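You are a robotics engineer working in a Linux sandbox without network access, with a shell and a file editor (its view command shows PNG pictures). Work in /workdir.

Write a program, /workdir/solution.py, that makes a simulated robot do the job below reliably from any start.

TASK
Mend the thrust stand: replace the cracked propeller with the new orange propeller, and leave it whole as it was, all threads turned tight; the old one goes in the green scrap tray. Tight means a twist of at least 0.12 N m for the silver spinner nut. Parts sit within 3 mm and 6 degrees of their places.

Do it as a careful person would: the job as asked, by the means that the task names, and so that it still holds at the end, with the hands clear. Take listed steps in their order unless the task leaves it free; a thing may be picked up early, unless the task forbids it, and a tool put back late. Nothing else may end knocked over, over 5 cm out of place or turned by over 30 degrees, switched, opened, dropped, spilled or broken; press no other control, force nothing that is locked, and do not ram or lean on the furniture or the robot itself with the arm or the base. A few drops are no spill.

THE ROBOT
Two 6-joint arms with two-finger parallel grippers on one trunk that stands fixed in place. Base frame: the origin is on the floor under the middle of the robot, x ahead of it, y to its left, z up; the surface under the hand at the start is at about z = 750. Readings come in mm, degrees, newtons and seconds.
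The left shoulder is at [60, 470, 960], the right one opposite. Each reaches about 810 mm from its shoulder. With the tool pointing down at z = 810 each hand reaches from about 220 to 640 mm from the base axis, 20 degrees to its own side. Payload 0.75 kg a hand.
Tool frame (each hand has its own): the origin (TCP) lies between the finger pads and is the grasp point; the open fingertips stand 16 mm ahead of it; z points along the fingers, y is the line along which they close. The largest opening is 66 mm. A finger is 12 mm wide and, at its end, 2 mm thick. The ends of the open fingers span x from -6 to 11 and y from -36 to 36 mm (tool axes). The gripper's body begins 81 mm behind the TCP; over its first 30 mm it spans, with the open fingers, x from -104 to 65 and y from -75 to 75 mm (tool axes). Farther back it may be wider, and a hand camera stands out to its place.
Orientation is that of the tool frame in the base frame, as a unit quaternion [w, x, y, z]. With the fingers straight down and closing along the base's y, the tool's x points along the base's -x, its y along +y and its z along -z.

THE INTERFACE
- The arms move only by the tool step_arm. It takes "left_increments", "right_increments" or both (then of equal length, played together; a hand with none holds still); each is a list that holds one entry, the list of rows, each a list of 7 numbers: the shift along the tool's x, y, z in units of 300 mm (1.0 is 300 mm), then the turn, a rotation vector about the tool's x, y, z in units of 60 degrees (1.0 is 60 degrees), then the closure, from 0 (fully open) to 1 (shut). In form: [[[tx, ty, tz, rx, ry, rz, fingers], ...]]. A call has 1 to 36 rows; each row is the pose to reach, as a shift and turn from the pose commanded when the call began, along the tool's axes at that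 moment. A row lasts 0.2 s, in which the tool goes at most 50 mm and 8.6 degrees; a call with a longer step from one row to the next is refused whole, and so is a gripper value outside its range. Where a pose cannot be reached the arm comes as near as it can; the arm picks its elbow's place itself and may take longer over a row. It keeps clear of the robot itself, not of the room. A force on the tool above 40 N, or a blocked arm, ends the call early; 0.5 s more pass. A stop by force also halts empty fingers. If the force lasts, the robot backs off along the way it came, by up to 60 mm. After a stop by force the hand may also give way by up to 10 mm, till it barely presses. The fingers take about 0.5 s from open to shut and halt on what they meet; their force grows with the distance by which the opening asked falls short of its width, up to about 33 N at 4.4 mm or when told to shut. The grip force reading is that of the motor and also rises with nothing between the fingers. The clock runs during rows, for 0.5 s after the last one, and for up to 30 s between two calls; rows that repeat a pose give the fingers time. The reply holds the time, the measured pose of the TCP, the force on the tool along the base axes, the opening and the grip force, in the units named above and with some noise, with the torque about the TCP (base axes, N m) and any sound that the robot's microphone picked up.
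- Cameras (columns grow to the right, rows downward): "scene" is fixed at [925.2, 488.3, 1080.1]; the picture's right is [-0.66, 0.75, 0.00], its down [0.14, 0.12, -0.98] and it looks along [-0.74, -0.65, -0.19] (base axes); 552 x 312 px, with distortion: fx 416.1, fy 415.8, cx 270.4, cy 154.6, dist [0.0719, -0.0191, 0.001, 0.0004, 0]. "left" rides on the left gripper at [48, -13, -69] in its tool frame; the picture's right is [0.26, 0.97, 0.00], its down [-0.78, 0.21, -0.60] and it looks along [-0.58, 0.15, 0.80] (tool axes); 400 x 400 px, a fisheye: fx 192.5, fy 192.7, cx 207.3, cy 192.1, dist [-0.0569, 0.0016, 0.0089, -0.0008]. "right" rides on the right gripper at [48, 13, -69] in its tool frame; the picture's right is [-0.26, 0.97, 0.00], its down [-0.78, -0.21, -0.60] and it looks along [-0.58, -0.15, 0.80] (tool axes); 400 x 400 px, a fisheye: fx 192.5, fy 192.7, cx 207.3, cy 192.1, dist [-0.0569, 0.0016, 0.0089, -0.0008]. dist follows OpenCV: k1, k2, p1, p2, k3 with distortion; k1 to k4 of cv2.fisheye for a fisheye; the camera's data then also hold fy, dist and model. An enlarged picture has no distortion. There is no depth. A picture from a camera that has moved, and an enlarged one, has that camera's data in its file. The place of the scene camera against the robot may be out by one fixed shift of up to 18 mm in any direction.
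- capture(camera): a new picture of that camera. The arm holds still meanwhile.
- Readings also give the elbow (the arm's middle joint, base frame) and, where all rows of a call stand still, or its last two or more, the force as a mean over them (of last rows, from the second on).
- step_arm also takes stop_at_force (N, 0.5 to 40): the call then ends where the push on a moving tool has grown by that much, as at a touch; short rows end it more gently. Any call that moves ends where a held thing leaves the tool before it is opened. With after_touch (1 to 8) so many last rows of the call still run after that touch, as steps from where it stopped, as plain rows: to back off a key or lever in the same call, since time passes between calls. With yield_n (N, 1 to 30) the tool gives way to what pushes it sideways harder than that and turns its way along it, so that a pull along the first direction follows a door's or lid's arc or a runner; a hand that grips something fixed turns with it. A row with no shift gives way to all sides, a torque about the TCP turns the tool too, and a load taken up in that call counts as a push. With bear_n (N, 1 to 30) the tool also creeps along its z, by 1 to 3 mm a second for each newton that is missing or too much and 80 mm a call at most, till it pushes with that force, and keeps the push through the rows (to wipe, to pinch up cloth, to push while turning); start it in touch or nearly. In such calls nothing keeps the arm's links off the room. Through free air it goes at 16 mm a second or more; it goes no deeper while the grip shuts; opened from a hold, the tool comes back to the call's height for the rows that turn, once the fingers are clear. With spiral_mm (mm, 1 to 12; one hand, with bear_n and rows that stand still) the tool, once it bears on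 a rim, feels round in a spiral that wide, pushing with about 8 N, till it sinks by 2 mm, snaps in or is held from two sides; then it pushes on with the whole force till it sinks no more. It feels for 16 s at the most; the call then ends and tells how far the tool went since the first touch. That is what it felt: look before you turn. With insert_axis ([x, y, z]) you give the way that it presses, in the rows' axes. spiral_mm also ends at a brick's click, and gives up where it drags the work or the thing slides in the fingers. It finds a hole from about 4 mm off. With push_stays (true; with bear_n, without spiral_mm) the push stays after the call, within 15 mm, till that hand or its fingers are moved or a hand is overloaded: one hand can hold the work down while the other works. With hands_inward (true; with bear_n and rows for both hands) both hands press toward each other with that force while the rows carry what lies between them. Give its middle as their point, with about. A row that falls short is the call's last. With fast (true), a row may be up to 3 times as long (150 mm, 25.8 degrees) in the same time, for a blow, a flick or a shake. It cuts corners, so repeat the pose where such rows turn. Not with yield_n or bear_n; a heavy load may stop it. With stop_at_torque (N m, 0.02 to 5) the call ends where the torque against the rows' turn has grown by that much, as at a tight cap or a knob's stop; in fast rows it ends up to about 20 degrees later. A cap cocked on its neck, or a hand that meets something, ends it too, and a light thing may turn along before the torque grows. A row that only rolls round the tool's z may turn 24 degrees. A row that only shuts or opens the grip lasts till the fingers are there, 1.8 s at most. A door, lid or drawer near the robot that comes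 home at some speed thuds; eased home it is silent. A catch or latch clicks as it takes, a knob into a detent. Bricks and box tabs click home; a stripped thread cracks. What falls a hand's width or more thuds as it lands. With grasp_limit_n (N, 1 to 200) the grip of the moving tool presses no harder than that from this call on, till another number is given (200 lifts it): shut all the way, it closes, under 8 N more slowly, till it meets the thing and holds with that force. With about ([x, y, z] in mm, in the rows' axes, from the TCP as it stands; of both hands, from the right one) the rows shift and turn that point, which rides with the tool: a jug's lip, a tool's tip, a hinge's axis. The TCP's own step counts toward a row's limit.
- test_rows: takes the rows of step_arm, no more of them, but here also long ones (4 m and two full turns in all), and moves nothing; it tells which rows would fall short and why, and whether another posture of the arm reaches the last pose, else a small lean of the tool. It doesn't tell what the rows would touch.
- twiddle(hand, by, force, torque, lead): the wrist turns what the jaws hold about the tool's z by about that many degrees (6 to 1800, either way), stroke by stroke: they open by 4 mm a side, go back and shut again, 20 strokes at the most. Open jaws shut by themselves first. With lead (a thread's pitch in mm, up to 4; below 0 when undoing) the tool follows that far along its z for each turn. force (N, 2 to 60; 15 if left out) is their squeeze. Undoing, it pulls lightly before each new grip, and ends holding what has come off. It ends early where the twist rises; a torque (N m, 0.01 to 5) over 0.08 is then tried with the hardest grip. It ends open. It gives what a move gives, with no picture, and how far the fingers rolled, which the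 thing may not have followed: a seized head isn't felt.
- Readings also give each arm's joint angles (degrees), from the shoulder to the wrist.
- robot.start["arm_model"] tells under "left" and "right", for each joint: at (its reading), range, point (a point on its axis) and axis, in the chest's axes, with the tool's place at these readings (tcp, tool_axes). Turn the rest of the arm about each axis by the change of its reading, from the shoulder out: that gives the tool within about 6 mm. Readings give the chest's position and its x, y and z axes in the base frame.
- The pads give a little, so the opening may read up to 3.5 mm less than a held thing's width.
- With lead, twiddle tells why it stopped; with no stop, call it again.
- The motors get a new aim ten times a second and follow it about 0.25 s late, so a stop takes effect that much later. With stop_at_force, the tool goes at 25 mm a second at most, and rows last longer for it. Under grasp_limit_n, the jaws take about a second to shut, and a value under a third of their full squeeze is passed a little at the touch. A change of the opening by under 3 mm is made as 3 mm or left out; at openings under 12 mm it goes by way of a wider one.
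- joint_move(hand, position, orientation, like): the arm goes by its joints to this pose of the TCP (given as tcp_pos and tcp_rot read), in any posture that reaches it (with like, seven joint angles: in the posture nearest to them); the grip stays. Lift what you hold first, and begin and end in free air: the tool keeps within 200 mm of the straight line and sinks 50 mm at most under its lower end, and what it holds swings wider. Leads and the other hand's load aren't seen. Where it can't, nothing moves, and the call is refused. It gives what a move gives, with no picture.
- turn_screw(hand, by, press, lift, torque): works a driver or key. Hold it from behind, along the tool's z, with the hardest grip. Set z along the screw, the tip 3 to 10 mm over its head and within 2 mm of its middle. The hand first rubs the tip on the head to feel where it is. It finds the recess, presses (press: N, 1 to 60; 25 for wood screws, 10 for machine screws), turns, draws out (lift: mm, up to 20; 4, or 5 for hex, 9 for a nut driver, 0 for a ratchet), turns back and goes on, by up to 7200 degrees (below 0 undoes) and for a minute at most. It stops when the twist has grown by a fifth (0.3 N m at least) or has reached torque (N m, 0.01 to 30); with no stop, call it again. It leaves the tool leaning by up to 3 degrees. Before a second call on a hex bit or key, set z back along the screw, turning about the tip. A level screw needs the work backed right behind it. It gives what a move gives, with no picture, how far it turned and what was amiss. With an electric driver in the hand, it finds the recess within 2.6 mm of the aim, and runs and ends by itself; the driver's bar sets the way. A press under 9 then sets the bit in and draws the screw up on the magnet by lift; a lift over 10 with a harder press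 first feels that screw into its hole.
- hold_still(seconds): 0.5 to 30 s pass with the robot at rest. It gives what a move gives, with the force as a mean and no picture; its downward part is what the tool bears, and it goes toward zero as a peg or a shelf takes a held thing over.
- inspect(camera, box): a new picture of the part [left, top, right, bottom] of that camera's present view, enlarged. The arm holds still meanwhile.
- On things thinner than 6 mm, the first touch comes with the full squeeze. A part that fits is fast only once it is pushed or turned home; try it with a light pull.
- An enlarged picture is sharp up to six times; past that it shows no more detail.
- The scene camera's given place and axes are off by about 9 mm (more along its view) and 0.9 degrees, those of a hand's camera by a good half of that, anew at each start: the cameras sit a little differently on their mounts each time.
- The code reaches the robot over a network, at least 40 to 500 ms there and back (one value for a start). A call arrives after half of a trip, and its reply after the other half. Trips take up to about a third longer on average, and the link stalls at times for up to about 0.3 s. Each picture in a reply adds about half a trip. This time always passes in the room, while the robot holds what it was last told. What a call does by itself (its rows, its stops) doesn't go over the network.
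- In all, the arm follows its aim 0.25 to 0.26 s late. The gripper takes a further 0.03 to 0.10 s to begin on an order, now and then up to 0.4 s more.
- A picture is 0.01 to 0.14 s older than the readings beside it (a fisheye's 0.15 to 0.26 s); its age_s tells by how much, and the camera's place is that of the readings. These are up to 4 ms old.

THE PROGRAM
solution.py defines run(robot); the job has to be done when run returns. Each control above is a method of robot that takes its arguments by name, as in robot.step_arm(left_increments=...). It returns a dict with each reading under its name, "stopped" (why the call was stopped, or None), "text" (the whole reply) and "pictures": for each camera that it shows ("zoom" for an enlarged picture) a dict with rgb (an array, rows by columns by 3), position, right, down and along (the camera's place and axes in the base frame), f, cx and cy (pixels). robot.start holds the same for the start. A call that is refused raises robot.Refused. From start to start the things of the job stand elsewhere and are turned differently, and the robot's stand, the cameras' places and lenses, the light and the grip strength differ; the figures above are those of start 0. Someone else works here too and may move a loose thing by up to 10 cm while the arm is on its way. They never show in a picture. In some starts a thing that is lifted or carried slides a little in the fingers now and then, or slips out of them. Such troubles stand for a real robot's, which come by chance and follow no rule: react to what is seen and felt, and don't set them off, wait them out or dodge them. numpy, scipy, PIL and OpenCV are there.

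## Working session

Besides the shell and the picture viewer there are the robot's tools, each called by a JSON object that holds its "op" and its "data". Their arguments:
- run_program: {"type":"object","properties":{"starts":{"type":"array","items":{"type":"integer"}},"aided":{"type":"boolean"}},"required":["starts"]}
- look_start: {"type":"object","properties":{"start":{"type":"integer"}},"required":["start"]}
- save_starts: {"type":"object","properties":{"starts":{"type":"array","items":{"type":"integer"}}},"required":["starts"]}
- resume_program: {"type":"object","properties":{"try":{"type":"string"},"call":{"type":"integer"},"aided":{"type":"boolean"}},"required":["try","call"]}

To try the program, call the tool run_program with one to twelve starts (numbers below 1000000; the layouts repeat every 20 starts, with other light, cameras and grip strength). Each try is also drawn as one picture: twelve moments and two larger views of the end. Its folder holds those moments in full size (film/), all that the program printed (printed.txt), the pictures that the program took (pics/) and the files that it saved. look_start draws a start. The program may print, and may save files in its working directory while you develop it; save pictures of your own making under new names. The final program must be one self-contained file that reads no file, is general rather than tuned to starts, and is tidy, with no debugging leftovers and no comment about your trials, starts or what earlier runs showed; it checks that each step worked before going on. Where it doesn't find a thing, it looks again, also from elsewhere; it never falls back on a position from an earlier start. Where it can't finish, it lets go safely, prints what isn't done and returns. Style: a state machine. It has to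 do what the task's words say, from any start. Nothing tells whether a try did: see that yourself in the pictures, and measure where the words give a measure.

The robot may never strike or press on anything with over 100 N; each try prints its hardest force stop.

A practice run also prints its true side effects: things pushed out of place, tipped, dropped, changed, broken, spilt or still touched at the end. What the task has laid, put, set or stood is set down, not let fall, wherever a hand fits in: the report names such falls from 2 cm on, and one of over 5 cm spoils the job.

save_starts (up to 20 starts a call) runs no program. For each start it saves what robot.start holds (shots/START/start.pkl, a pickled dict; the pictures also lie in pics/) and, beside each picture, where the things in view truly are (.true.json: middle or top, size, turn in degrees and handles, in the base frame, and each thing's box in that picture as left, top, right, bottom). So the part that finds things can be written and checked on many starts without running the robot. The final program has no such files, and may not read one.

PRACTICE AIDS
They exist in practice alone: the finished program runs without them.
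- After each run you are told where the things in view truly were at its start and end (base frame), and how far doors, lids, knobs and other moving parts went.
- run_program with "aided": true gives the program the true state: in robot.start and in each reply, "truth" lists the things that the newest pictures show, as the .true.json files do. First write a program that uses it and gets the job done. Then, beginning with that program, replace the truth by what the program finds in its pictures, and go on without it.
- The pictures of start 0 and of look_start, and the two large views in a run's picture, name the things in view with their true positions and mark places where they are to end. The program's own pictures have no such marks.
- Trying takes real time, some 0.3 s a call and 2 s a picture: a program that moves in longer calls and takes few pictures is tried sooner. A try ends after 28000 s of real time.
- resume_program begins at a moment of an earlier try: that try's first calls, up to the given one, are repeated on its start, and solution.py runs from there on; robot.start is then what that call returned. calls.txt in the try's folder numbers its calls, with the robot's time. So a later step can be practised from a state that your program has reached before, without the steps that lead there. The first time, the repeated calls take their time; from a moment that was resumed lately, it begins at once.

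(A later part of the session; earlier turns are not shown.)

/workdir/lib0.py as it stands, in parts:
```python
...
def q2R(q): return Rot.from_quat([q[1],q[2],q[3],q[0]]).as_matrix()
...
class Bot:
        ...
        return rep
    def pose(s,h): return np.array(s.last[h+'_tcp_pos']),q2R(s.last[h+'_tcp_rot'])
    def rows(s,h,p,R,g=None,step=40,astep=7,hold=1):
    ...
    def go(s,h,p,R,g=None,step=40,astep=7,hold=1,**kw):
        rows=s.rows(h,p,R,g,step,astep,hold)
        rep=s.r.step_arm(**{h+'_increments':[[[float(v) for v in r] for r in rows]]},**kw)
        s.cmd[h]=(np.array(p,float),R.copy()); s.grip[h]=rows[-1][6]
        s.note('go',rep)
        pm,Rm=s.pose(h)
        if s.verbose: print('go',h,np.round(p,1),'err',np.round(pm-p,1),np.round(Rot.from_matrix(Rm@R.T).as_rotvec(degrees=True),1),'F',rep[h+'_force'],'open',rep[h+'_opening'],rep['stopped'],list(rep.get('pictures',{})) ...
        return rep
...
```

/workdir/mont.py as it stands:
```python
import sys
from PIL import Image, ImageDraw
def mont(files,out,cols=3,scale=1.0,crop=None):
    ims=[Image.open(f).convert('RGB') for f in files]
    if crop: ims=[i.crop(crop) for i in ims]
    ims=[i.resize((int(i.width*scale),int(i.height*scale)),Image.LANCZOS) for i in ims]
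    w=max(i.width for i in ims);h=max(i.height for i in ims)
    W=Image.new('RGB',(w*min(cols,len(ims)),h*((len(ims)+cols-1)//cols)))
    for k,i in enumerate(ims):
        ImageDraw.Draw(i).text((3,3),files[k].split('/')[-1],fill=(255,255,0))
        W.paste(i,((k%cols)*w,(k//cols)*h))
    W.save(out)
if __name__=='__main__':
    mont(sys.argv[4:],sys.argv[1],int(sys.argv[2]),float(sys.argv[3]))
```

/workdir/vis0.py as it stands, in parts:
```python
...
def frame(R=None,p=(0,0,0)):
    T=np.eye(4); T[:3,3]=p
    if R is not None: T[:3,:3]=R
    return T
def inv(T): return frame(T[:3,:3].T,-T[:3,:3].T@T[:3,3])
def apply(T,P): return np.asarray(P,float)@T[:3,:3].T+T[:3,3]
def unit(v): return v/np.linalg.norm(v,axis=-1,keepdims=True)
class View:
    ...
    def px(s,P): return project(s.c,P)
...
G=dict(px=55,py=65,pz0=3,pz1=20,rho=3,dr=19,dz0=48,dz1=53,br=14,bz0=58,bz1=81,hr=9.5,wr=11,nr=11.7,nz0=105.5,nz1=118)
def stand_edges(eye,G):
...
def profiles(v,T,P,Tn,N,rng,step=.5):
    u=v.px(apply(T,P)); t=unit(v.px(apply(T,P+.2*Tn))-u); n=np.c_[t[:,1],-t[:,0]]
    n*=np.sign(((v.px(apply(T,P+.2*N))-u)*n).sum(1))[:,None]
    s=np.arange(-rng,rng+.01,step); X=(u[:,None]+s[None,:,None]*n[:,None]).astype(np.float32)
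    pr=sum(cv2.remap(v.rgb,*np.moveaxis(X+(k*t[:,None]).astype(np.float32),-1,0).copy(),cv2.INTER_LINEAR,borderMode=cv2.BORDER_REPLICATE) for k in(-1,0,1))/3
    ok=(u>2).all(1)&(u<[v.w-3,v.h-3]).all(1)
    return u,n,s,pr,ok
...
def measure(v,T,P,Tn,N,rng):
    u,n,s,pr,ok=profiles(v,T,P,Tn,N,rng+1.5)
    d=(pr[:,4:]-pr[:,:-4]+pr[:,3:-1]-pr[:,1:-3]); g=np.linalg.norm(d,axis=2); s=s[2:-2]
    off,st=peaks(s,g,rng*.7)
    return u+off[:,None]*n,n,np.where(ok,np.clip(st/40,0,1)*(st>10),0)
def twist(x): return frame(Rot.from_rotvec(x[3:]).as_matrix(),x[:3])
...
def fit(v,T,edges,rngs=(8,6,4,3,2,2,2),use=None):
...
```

View /workdir/tmp/a.png

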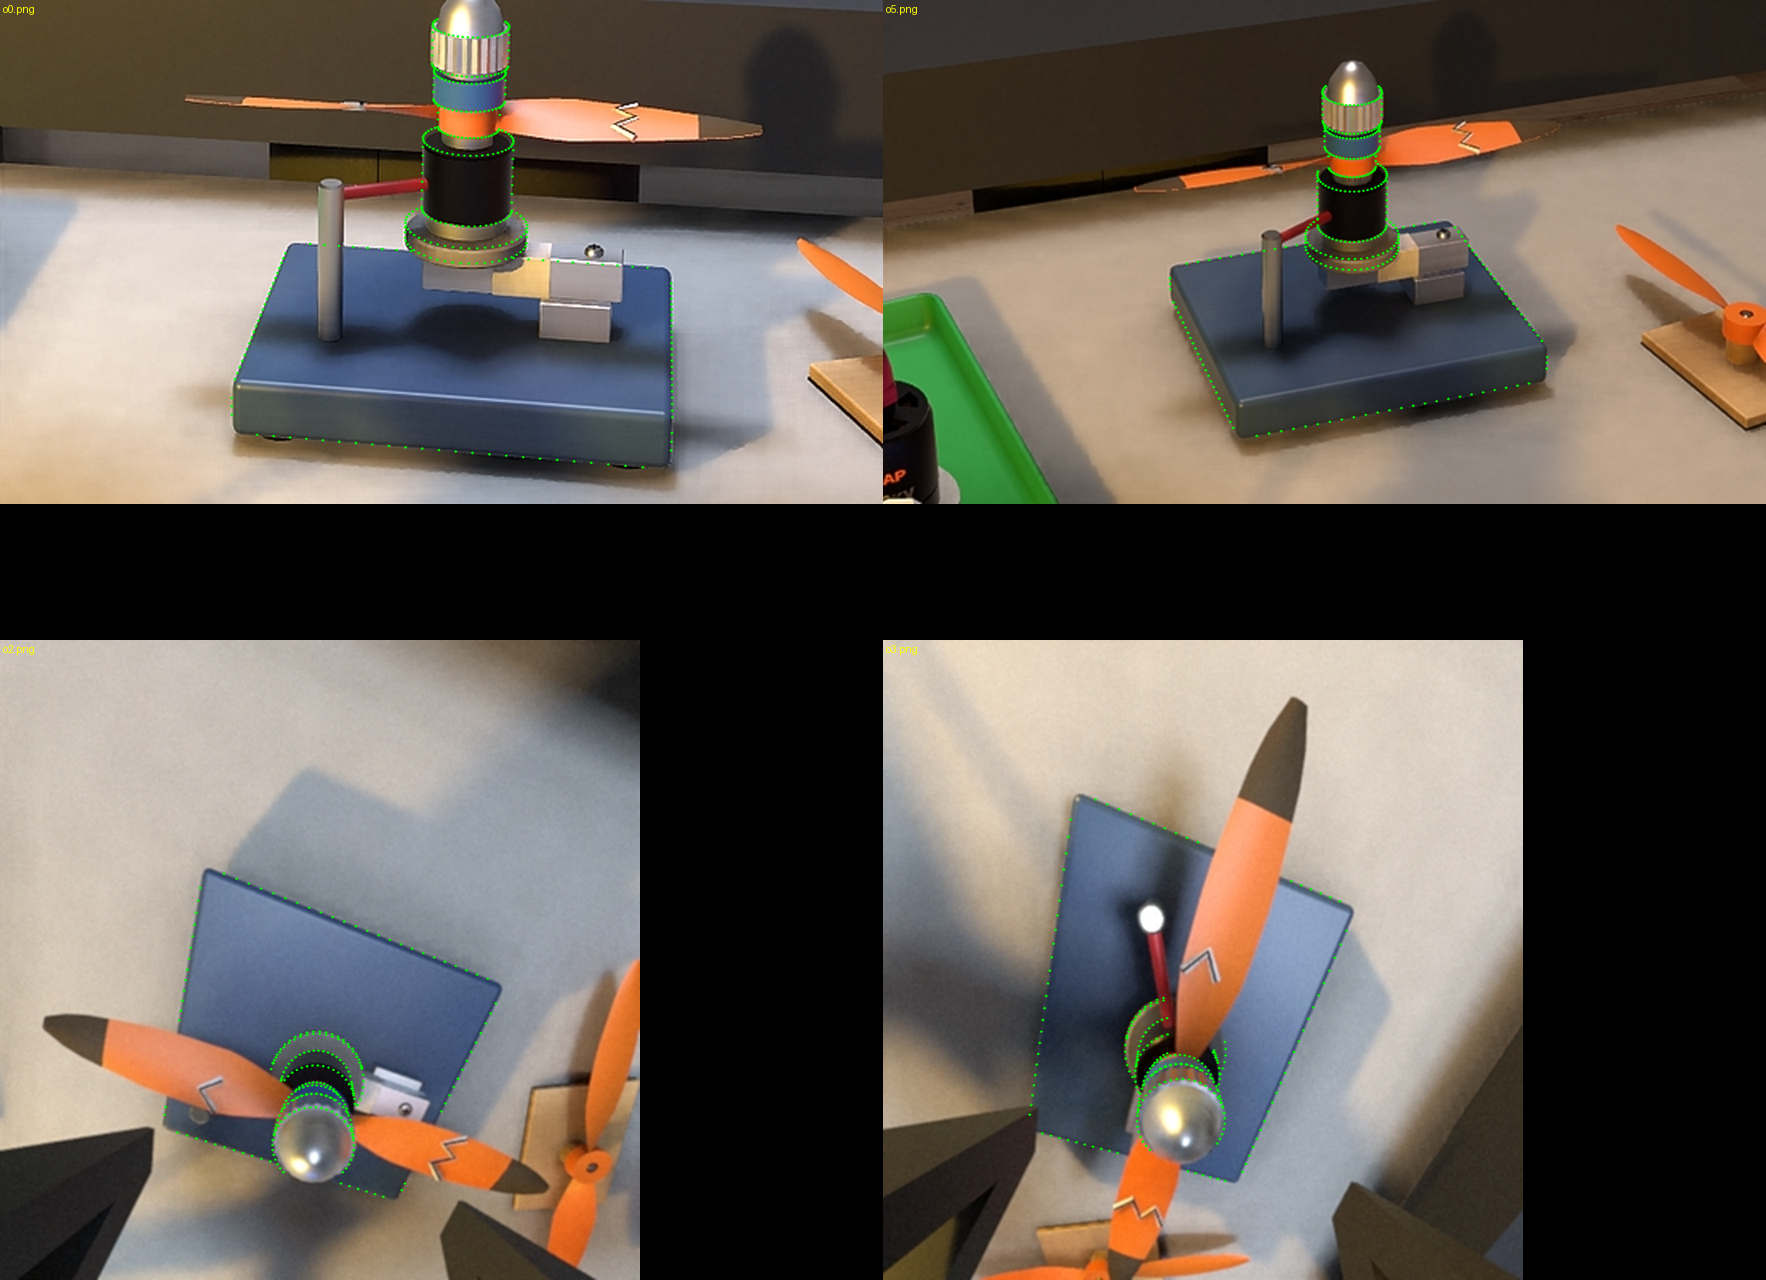

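```bash
cd /workdir; cat > an3.py <<'E'
from vis0 import *
np.set_printoptions(precision=2,suppress=True,linewidth=200)
recs=[list(r) for r in pickle.load(open('tmp/recs.pkl','rb')) if r[2]=='zoom' and (r[5]>.8 or r[1]==1)]
for run in ['004_start7','004_start19']:
    log=pickle.load(open(f'runs/{run}/log.pkl','rb')); r=[r for r in recs if r[0]==run and r[1]==1][0]
    recs.append([run,1,'zoom',log[1][1]['pictures']['zoom'],r[4],1])
keys=['pz0','pz1','rho','dr','dz0','dz1','br','bz0','bz1','nr','nz0','nz1']
def dP(P,N,L,k):
    z=np.zeros_like(P); up=np.array([0,0,1.])
    if k=='pz0': z[L=='plateB']=up
    elif k=='pz1': z[L=='plateT']=up
    elif k=='rho':
        m=np.char.startswith(L,'plate'); z[m]=N[m]-np.sign(np.round(N[m],6))
    else:
        nm={'d':'disc','b':'bell','n':'nut'}[k[0]]
        if k[1]=='r': m=np.char.startswith(L,nm); z[m]=N[m]
        elif k[2]=='0': z[L==nm+'B']=up
        else: z[(L==nm+'T')|(L==nm+'I')]=up
    return z
use=['plateT','plateB','plateV','discT','discB','discS','bellB','bellS','bellT','nutT','nutS','washS','hubS','washB']
for it in range(8):
    H=np.eye(len(keys))*1.; g=np.zeros(len(keys)); stat={}
    for r_ in recs:
        v=View(r_[3]); U=use+(['nutB','hubB','discI'] if r_[1]==1 else [])
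        T,q=fit(v,r_[4],lambda e:stand_edges(e,G),(3,2,2),U); r_[4]=T
        P,Tn,N,L,vis=stand_edges(inv(T)[:3,3],G); vis&=np.isin(L,U); P,Tn,N,L=P[vis],Tn[vis],N[vis],L[vis]
        q,n,w=measure(v,T,P,Tn,N,2.5)
        f=lambda x,P=P:((v.px(apply(T@twist(x),P))-q)*n).sum(1)
        r=f(np.zeros(6)); J=np.array([(f(np.eye(6)[k]*e)-r)/e for k,e in enumerate([.01]*3+[1e-4]*3)]).T
        Jg=np.array([(f(np.zeros(6),P+.01*dP(P,N,L,k))-r)/.01 for k in keys]).T
        W=w/(1+(r/.7)**2)**2; A=np.linalg.inv(J.T@(J*W[:,None])+np.diag([1/25]*3+[400]*3)); B=Jg.T@(J*W[:,None])
        H+=Jg.T@(Jg*W[:,None])-B@A@B.T; g+=Jg.T@(W*r)-B@A@(J.T@(W*r))
        for l in set(L): stat.setdefault((l,r_[1]==1),[]).extend(r[(L==l)&(w>.2)])
    d=-np.linalg.solve(H,g)
    for k,x in zip(keys,d): G[k]=round(G[k]+x,2)
print({k:float(v) for k,v in G.items()}); print(np.sqrt(np.diag(np.linalg.inv(H)))*.3)
for k in sorted(stat): print(k[0],k[1],len(stat[k]),np.percentile(stat[k],[25,50,75]) if stat[k] else '')
E
python3 an3.py; python3 mont.py tmp/a.png 3 1.3 runs/004_start7/pics/034_zoom.png runs/004_start7/pics/036_zoom.png runs/004_start7/pics/038_zoom.png runs/004_start14/pics/075_zoom.png runs/004_start14/pics/077_zoom.png runs/004_start14/pics/079_zoom.png
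```

```text
{'px': 55.0, 'py': 65.0, 'pz0': 3.05, 'pz1': 19.54, 'rho': 1.55, 'dr': 18.84, 'dz0': 47.62, 'dz1': 52.14, 'br': 13.77, 'bz0': 58.08, 'bz1': 80.46, 'hr': 9.5, 'wr': 11.0, 'nr': 11.88, 'nz0': 106.31, 'nz1': 117.14}
[0.07 0.12 0.15 0.01 0.05 0.03 0.01 0.03 0.07 0.01 0.02 0.04]
bellB False 417 [-0.13 -0.03  0.09]
bellB True 119 [-0.05  0.21  0.66]
bellS False 288 [-0.08  0.19  0.75]
bellS True 68 [-0.35 -0.02  0.56]
bellT False 126 [-0.11  0.07  0.4 ]
bellT True 45 [0.38 1.47 1.92]
discB False 391 [-0.06  0.41  0.67]
discB True 104 [-1.94 -1.39 -0.26]
discI True 119 [-0.21 -0.05  0.18]
discS False 102 [-0.41 -0.22 -0.07]
discS True 20 [-0.28 -0.22 -0.1 ]
discT False 269 [-0.24 -0.04  0.3 ]
discT True 57 [0.4  1.14 1.93]
hubB True 115 [-0.    0.28  0.59]
hubS True 19 [0.74 0.94 1.27]
nutB True 119 [-0.18 -0.05  0.16]
nutS False 168 [-0.21  0.1   0.66]
nutS True 30 [-0.44 -0.38 -0.26]
nutT False 491 [-0.17  0.02  0.4 ]
nutT True 43 [-0.2   0.02  0.52]
plateB False 72 [-0.03 -0.01  0.02]
plateB True 101 [-0.28 -0.01  0.23]
plateT False 2085 [-0.06 -0.    0.06]
plateT True 184 [-0.07  0.01  0.06]
plateV False 18 [0.05 0.11 0.33]
plateV True 20 [0.07 0.27 0.48]
washB False 550 [-0.23 -0.03  0.08]
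washB True 119 [-0.13 -0.04  0.11]
washS False 6 [-0.19 -0.11  0.06]
washS True 30 [-0.32 -0.06  0.1 ]
```

View /workdir/tmp/a.png

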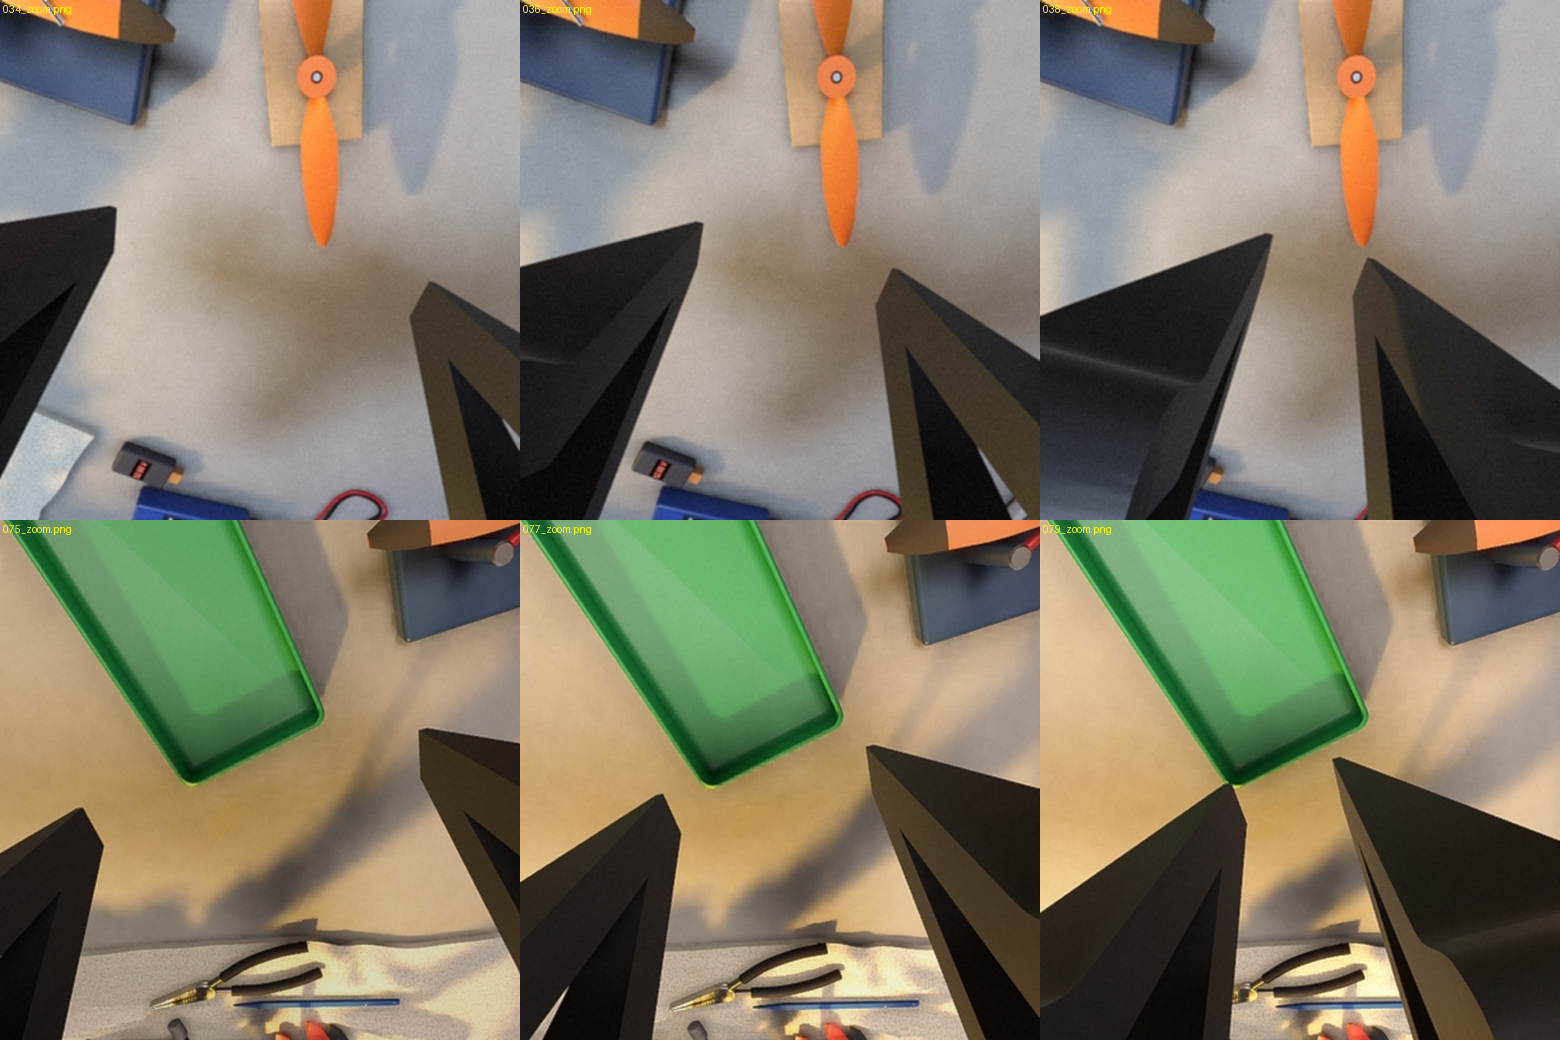

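```bash
cd /workdir; cat > an4.py <<'E'
from vis0 import *
np.set_printoptions(precision=2,suppress=True,linewidth=200)
F=dict(xa=6.,xb=-6.,t=1.5,sa=.3,so=.25,sb=.3)
def finger_edges(o,F):
    P=[];Tn=[];N=[];L=[]
    for sg in(-1,1):
        for a,d,n,ts,l in [([F['xa'],sg*(o/2+F['t']),16],[F['sa'],sg*F['so'],-1],[1,sg*.5,.5],np.linspace(1.5,22,14),'o'),
                      ([F['xb'],sg*o/2,16],[-F['sb'],0,-1],[-1,-sg,0],np.linspace(1.5,22,14),'i'),
                      ([F['xb'],sg*o/2,16],[1,0,0],[0,-sg,.3],np.linspace(1.5,10.5,8),'e')]:
            P.append(np.array(a)+ts[:,None]*d); Tn.append(np.tile(unit(np.array(d,float)),(len(ts),1))); N.append(np.tile(unit(np.array(n,float)),(len(ts),1))); L+=[l]*len(ts)
    P=np.concatenate(P); return P,np.concatenate(Tn),np.concatenate(N),np.array(L),np.ones(len(P),bool)
if __name__=='__main__':
    from scipy.optimize import least_squares
    groups={}
    for run in ['004_start7','004_start14','004_start19']:
        log=pickle.load(open(f'runs/{run}/log.pkl','rb')); last=None
        for i,(tag,rep,cmd) in enumerate(log):
            if tag=='go': last=rep
            if tag=='zoom' and i>2 and log[i-1][0]=='go':
                h='left' if i<38 else 'right'; o=last[h+'_opening']
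                if o>15:
                    v=View(rep['pictures']['zoom']); Tt=frame(q2R(last[h+'_tcp_rot']),last[h+'_tcp_pos'])
                    groups.setdefault((run,h),[]).append((v,o,inv(v.T)@Tt))
    nom={}
    for h,sg in(('left',-1),('right',1)):
        M=np.mean([inv(T) for k,g in groups.items() if k[1]==h for v,o,T in g],0); print(h,np.array2string(M,precision=4)); nom[h]=frame(Rot.from_matrix(M[:3,:3]).as_matrix(),M[:3,3])
    X={}
    for k,g in groups.items():
        v,o,_=g[0]; P,Tn,N,L,_=finger_edges(o,F); T0=inv(nom[k[1]]); best=(-1,)
        im=cv2.GaussianBlur(np.log(v.rgb[...,0]+20),(0,0),3); gx,gy=cv2.Sobel(im,-1,1,0)/8,cv2.Sobel(im,-1,0,1)/8
        for dz in np.arange(-12,13,2):
            T1=frame(None,[0,0,dz])@T0; u,n,*_=profiles(v,T1,P,Tn,N,1); sh=np.stack(np.meshgrid(*[np.arange(-45,46,3)]*2),-1).reshape(-1,2)
            Xs=np.moveaxis((u[None]+sh[:,None]).astype(np.float32),-1,0).copy()
            S=np.clip(cv2.remap(gx,*Xs,1)*n[:,0]+cv2.remap(gy,*Xs,1)*n[:,1],-.02,.06).mean(1); j=S.argmax()
            if S[j]>best[0]: best=(S[j],np.r_[sh[j]/v.pic['f']*(98+dz),dz,0,0,0])
        X[k]=best[1]
    ks=list(groups); fk=['xa','t','sa','so','sb']
    for rng in(14,10,6,4,3,2,2):
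        M=[]
        for k in ks:
            for v,o,_ in groups[k]:
                P,Tn,N,L,_=finger_edges(o,F); M.append((k,v,o,*measure(v,twist(X[k])@inv(nom[k[1]]),P,Tn,N,rng)))
        def res(x):
            F2=dict(F,**dict(zip(fk,x[:len(fk)]))); F2['xb']=-F2['xa']; XX=x[len(fk):].reshape(-1,6); r=[]
            for k,v,o,q,n,w in M: r.append(w*((v.px(apply(twist(XX[ks.index(k)])@inv(nom[k[1]]),finger_edges(o,F2)[0]))-q)*n).sum(1))
            return np.concatenate(r+[XX[:,3:].ravel()*20])
        r=least_squares(res,np.r_[[F[k] for k in fk],np.concatenate([X[k] for k in ks])],loss='cauchy',f_scale=rng/5,x_scale='jac')
        F.update(zip(fk,r.x)); F['xb']=-F['xa']
        for j,k in enumerate(ks): X[k]=r.x[len(fk)+6*j:][:6]
    print(F,np.percentile(np.abs(r.fun),[50,90,97]))
    mounts={}
    for k in ks:
        M=inv(twist(X[k])@inv(nom[k[1]])); mounts[k]=M; print(k,M[:3,3]-nom[k[1]][:3,3],np.degrees(X[k][3:]))
    pickle.dump((mounts,nom),open('tmp/mounts.pkl','wb'))
    recs=pickle.load(open('tmp/recs.pkl','rb'))
    for run in ['004_start7','004_start14','004_start19']:
        log=pickle.load(open(f'runs/{run}/log.pkl','rb'))
        for r_,i,name,pic,T,q in recs:
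            if r_==run and name=='zoom' and i>1 and q>.8:
                h='left' if i<37 else 'right'; v=View(pic); T,q=fit(v,T,lambda e:stand_edges(e,dict(G,pz1=19.6,rho=1.6,dr=18.85,dz0=47.6,dz1=52.1,br=13.8,bz1=80.5,nr=11.9,nz0=106.3,nz1=117.1)),(3,2,2),['plateT','plateB','discT','discS','bellB','bellS','bellT','nutT','nutS','washB'])
                tr=frame(None,[325,30,750])@inv(T)@inv(mounts[run,h]); rd=v.T@inv(nom[h])
                print(run,h,i,rd[:3,3],'true-read',tr[:3,3]-rd[:3,3],Rot.from_matrix(tr[:3,:3]@rd[:3,:3].T).as_rotvec(degrees=True))
E
python3 an4.py
```

```text
left [[  0.2566  -0.7757  -0.5766  47.1932]
 [  0.9665   0.2062   0.1526 -12.6507]
 [  0.0005  -0.5965   0.8026 -69.1973]
 [  0.       0.       0.       1.    ]]
right [[ -0.255   -0.7758  -0.5772  47.9495]
 [  0.9669  -0.2042  -0.1528  11.5381]
 [  0.0007  -0.597    0.8022 -69.1057]
 [  0.       0.       0.       1.    ]]
{'xa': np.float64(5.036806100920865), 'xb': np.float64(-5.036806100920865), 't': np.float64(1.5067554990822944), 'sa': np.float64(0.20845992157831048), 'so': np.float64(0.42649931025500654), 'sb': np.float64(0.1360215328961335)} [0.09 1.04 1.84]
('004_start7', 'left') [ 1.49 -0.91 -1.52] [ 0.1   0.32 -0.14]
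('004_start7', 'right') [ 1.68  0.28 -3.14] [-0.02 -0.21 -0.33]
('004_start14', 'left') [-1.45  2.22  3.44] [0.25 0.45 0.28]
('004_start14', 'right') [-1.77  1.44  4.83] [0.   0.09 0.31]
('004_start19', 'left') [-0.36 -3.75 -5.42] [ 0.38  0.2  -0.11]
('004_start19', 'right') [-6.22 -2.41  7.46] [ 0.16 -0.35 -0.62]
004_start7 left 5 [324.93  30.47 977.9 ] true-read [-5.55 -0.22  1.71] [-1.89  2.81  2.75]
004_start7 left 8 [326.36  28.48 918.7 ] true-read [-5.26 -0.18  1.71] [-1.92  2.85  3.37]
004_start7 left 11 [327.34  28.81 913.69] true-read [-2.56 -2.34  1.88] [-2.29  2.64  3.39]
004_start7 left 14 [327.16  29.63 913.67] true-read [-3.04  2.8   1.07] [-1.74  2.5   3.43]
004_start7 left 25 [326.92  27.84 917.52] true-read [-5.02 -0.4   1.79] [-1.94  2.85  3.37]
004_start7 right 39 [326.77  27.9  976.95] true-read [-5.67  6.98  3.7 ] [2.46 0.14 2.87]
004_start7 right 42 [327.36  29.2  902.88] true-read [-7.3   5.03  2.23] [2.54 0.07 2.53]
004_start7 right 45 [326.36  28.35 904.5 ] true-read [-2.5   3.36  2.01] [ 2.17 -0.17  2.55]
004_start7 right 59 [326.36  31.36 911.62] true-read [-7.36  4.91  2.11] [2.55 0.15 2.53]
004_start14 left 5 [327.75  28.43 980.9 ] true-read [-1.49  6.16  2.02] [0.06 2.89 0.97]
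004_start14 left 8 [329.02  26.59 917.76] true-read [-1.64  5.94  1.76] [0.07 2.83 1.38]
004_start14 left 11 [327.58  30.78 908.34] true-read [0.87 3.36 1.57] [-0.31  2.91  1.51]
004_start14 left 14 [326.95  31.64 909.5 ] true-read [0.67 8.56 1.53] [0.05 2.49 1.49]
004_start14 left 25 [328.1   29.43 915.93] true-read [-1.84  5.96  1.61] [0.08 2.85 1.42]
004_start14 right 39 [328.57  25.76 983.47] true-read [-5.32 -1.06  3.99] [ 1.57  2.87 -1.22]
004_start14 right 42 [327.65  26.43 907.65] true-read [-6.14 -1.    3.59] [ 1.71  3.07 -2.15]
004_start14 right 45 [326.14  27.85 903.75] true-read [-1.94 -3.37  3.52] [ 1.76  2.56 -2.19]
004_start14 right 48 [326.65  26.73 904.55] true-read [-3.72  3.11  3.6 ] [ 2.15  3.11 -2.17]
004_start14 right 59 [329.03  31.92 913.13] true-read [-5.92 -1.08  3.63] [ 1.73  3.06 -2.07]
004_start19 left 5 [325.97  30.77 976.99] true-read [ 2.64 11.02 -0.79] [3.49 1.93 1.32]
004_start19 left 8 [327.79  28.75 915.89] true-read [ 2.49 11.58 -1.37] [3.44 1.91 1.33]
004_start19 left 14 [326.73  32.43 910.45] true-read [ 4.99 13.89 -0.96] [3.57 1.51 1.35]
004_start19 left 25 [328.9   30.22 916.24] true-read [ 2.47 11.33 -1.29] [3.44 1.94 1.34]
004_start19 right 39 [329.24  26.83 975.99] true-read [-3.78  1.11  2.46] [-0.08 -0.33 -1.8 ]
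004_start19 right 42 [328.14  24.29 900.1 ] true-read [-3.91  1.93  2.59] [ 0.01 -0.33 -1.53]
004_start19 right 45 [327.17  23.88 901.8 ] true-read [-0.03 -0.43  2.88] [-0.02 -1.02 -1.5 ]
004_start19 right 48 [328.64  24.39 903.68] true-read [-1.61  5.98  2.75] [ 0.57 -0.42 -1.48]
004_start19 right 59 [328.33  25.61 914.11] true-read [-3.93  1.71  2.73] [ 0.03 -0.34 -1.53]
```

```bash
cd /workdir; cat > an5.py <<'E'
from vis0 import *
from an4 import finger_edges
np.set_printoptions(precision=2,suppress=True,linewidth=200)
for s in range(0,20,3):
    st=pickle.load(open(f'shots/{s}/start.pkl','rb')); o=[]
    for h in('left','right'):
        p=st['pictures'][h]; M=inv(frame(q2R(st[h+'_tcp_rot']),st[h+'_tcp_pos']))@View(p).T
        o+=[M[:3,3],Rot.from_matrix(M[:3,:3]).as_euler('zyx',degrees=True),p['f'],p['cx'],p['cy']]
    print(s,*o)
F={'xa':5.04,'xb':-5.04,'t':1.5,'sa':.208,'so':.426,'sb':.136}
mounts,nom=pickle.load(open('tmp/mounts.pkl','rb')); R={}
for run in ['004_start7','004_start14','004_start19']:
    log=pickle.load(open(f'runs/{run}/log.pkl','rb'))
    for i,(tag,rep,cmd) in enumerate(log):
        if tag=='go': last=rep
        if tag=='zoom' and i>2 and log[i-1][0]=='go':
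            h='left' if i<38 else 'right'; o=last[h+'_opening']
            if o>15:
                v=View(rep['pictures']['zoom']); P,Tn,N,L,_=finger_edges(o,F); T=inv(mounts[run,h]); q,n,w=measure(v,T,P,Tn,N,4)
                R.setdefault((h,round(o/10)),[]).append(np.where(w>.3,((q-v.px(apply(T,P)))*n).sum(1),np.nan))
np.set_printoptions(precision=1,suppress=True,linewidth=250)
for k in R:
    if k[1]!=4:
        m=np.nanmedian(R[k],0); print(k); 
        for a in(0,36): print('  o',m[a:a+14],'i',m[a+14:a+28],'e',m[a+28:a+36])
E
python3 an5.py 2>/dev/null
```

```text
0 [ 47.76 -11.92 -69.02] [ 71.69 -35.37 -10.86] 192.5 207.3 192.1 [ 46.56  12.13 -69.27] [108.41 -35.26  10.76] 192.5 207.3 192.1
3 [ 47.02 -12.69 -69.6 ] [ 71.59 -35.18 -10.87] 192.5 207.3 192.1 [ 47.66  11.93 -69.46] [108.21 -35.23  10.64] 192.5 207.3 192.1
6 [ 48.42 -12.46 -69.39] [ 71.7  -35.17 -10.89] 192.5 207.3 192.1 [ 47.36  13.32 -69.29] [108.17 -35.27  10.57] 192.5 207.3 192.1
9 [ 47.96 -12.19 -69.38] [ 71.69 -35.18 -10.69] 192.5 207.3 192.1 [ 46.78  12.77 -69.26] [108.31 -35.15  10.81] 192.5 207.3 192.1
12 [ 47.42 -12.7  -69.21] [ 71.76 -35.29 -10.69] 192.5 207.3 192.1 [ 48.45  11.93 -69.34] [108.38 -35.3   10.91] 192.5 207.3 192.1
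15 [ 47.89 -13.34 -69.25] [ 71.69 -35.17 -10.89] 192.5 207.3 192.1 [ 49.03  13.4  -69.2 ] [108.36 -35.19  10.8 ] 192.5 207.3 192.1
18 [ 47.65 -11.84 -69.46] [ 71.56 -35.24 -10.91] 192.5 207.3 192.1 [ 46.99  12.39 -69.11] [108.17 -35.31  10.67] 192.5 207.3 192.1
('left', 7)
  o [ 0.   0.1  0.   0.  -0.  -0.  -0.  -0.1 -0.2 -0.1 -0.  -0.1 -0.2 -0.2] i [-0.1 -0.1 -0.3 -0.5 -0.6 -0.8 -1.  -1.1 -1.3 -1.5 -1.6 -1.8 -2.  -2.1] e [ 0.1  0.1  0.1  0.1 -0.  -0.  -0.1 -1.9]
  o [0.  0.1 0.  0.  0.1 0.1 0.1 0.1 0.  0.1 0.1 0.1 nan nan] i [0.1 0.2 0.5 0.7 0.9 1.1 1.4 1.5 1.9 2.  2.3 2.6 2.8 3.1] e [-0.1 -0.  -0.1 -0.1 -0.  -0.  -0.1 -2.1]
('left', 2)
  o [ 0.   0.1  0.  -0.   0.1  0.   0.1  0.   0.1  0.   0.1  0.1  0.1  0.2] i [ 0.3 -0.3 -0.8 -1.2 -1.8 -2.3 -2.9 -3.4 -3.9 -2.5 -3.  -3.4 -3.7 -0.5] e [ 0.6  0.6  0.6  0.6  0.6  0.4  0.3 -0.2]
  o [-0.1 -0.1 -0.1 -0.1 -0.  -0.   0.   0.   0.   0.1  0.1  0.1  0.1  0.1] i [-0.  -0.1 -0.3 -0.3 -0.5 -0.6 -0.7 -0.7 -1.  -1.  -1.1 -1.3 -1.4 -1.5] e [ 0.   0.   0.   0.   0.1  0.   0.  -1.1]
('right', 7)
  o [-0.   0.1  0.   0.   0.   0.   0.   0.1  0.1  0.  -0.   0.   0.   0. ] i [-0.   0.2  0.4  0.7  0.9  1.2  1.5  1.7  2.   2.3  2.6  2.9  3.2  3.5] e [-0.  -0.  -0.  -0.   0.  -0.   0.1 -1.7]
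  o [ 0.1 -0.   0.  -0.  -0.  -0.2 -0.1 -0.1 -0.1 -0.1 -0.2 -0.1 -0.1  nan] i [ 0.1 -0.  -0.2 -0.3 -0.4 -0.5 -0.6 -0.8 -1.  -1.1 -1.3 -1.4 -1.5 -1.6] e [ 0.1  0.1  0.1 -0.  -0.1 -0.1 -0.2 -3. ]
('right', 2)
  o [-0.1  0.1  0.1  0.2  0.1  0.3 -0.  -0.   0.1  0.1  0.1  0.1  0.2  0.2] i [ 0.1 -0.1 -0.2 -0.5 -0.6 -0.7 -0.9 -1.1 -1.1 -1.2 -1.5 -1.5 -1.7 -1.9] e [ 0.1  0.2  0.2  0.1  0.   0.1  0.1 -1.9]
  o [0.  0.1 0.  0.  0.1 0.  0.1 0.1 0.1 0.1 0.1 0.1 0.1 0.2] i [ 0.2 -0.3 -0.8 -1.3 -1.8 -2.2 -2.8 -3.3 -3.9  nan -1.   2.   nan -1.5] e [0.7 0.6 0.5 0.6 0.5 0.4 0.2 0.4]
```

```bash
cd /workdir; sed -i "s/\[-F\['sb'\],0,-1\]/[-F['sb'],sg*F['si'],-1]/; s/np.linspace(1.5,10.5,8)/np.linspace(1.5,8.5,8)/; s/sb=.3)/sb=.2,si=0.)/; s/fk=\['xa','t','sa','so','sb'\]/fk=['xa','t','sa','so','sb','si']/" an4.py; python3 an4.py | sed -n '9,20p;25,28p'
```

```text
{'xa': np.float64(5.01434851185713), 'xb': np.float64(-5.01434851185713), 't': np.float64(1.6582522161327304), 'sa': np.float64(0.19623353920939804), 'so': np.float64(0.4361988756065382), 'sb': np.float64(0.3411030191235157), 'si': np.float64(0.09076248473721615)} [0.08 0.25 0.41]
('004_start7', 'left') [ 0.89 -1.16 -1.84] [-0.28  0.13 -0.24]
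('004_start7', 'right') [ 1.08  0.31 -3.48] [-0.42 -0.13 -0.24]
('004_start14', 'left') [-1.94  1.79  3.06] [-0.08  0.17  0.18]
('004_start14', 'right') [-2.27  1.84  4.52] [-0.32  0.36  0.41]
('004_start19', 'left') [-0.97 -3.97 -5.79] [ 0.    0.03 -0.21]
('004_start19', 'right') [-6.76 -1.93  7.2 ] [-0.17 -0.01 -0.52]
004_start7 left 5 [324.93  30.47 977.9 ] true-read [-5.62 -0.14  1.71] [-1.99  2.39  2.73]
004_start7 left 8 [326.36  28.48 918.7 ] true-read [-5.33 -0.1   1.72] [-2.02  2.43  3.34]
004_start7 left 11 [327.34  28.81 913.69] true-read [-2.64 -2.41  1.89] [-1.87  2.54  3.35]
004_start7 left 14 [327.16  29.63 913.67] true-read [-2.96  2.87  1.07] [-2.16  2.6   3.39]
004_start7 left 25 [326.92  27.84 917.52] true-read [-5.1  -0.32  1.8 ] [-2.04  2.43  3.35]
004_start14 left 5 [327.75  28.43 980.9 ] true-read [-1.53  6.3   1.92] [-0.13  2.49  0.89]
004_start14 left 8 [329.02  26.59 917.76] true-read [-1.67  6.07  1.66] [-0.12  2.44  1.3 ]
004_start14 left 11 [327.58  30.78 908.34] true-read [0.73 3.32 1.47] [0.08 2.72 1.41]
004_start14 left 14 [326.95  31.64 909.5 ] true-read [0.8  8.59 1.42] [-0.35  2.67  1.41]
```

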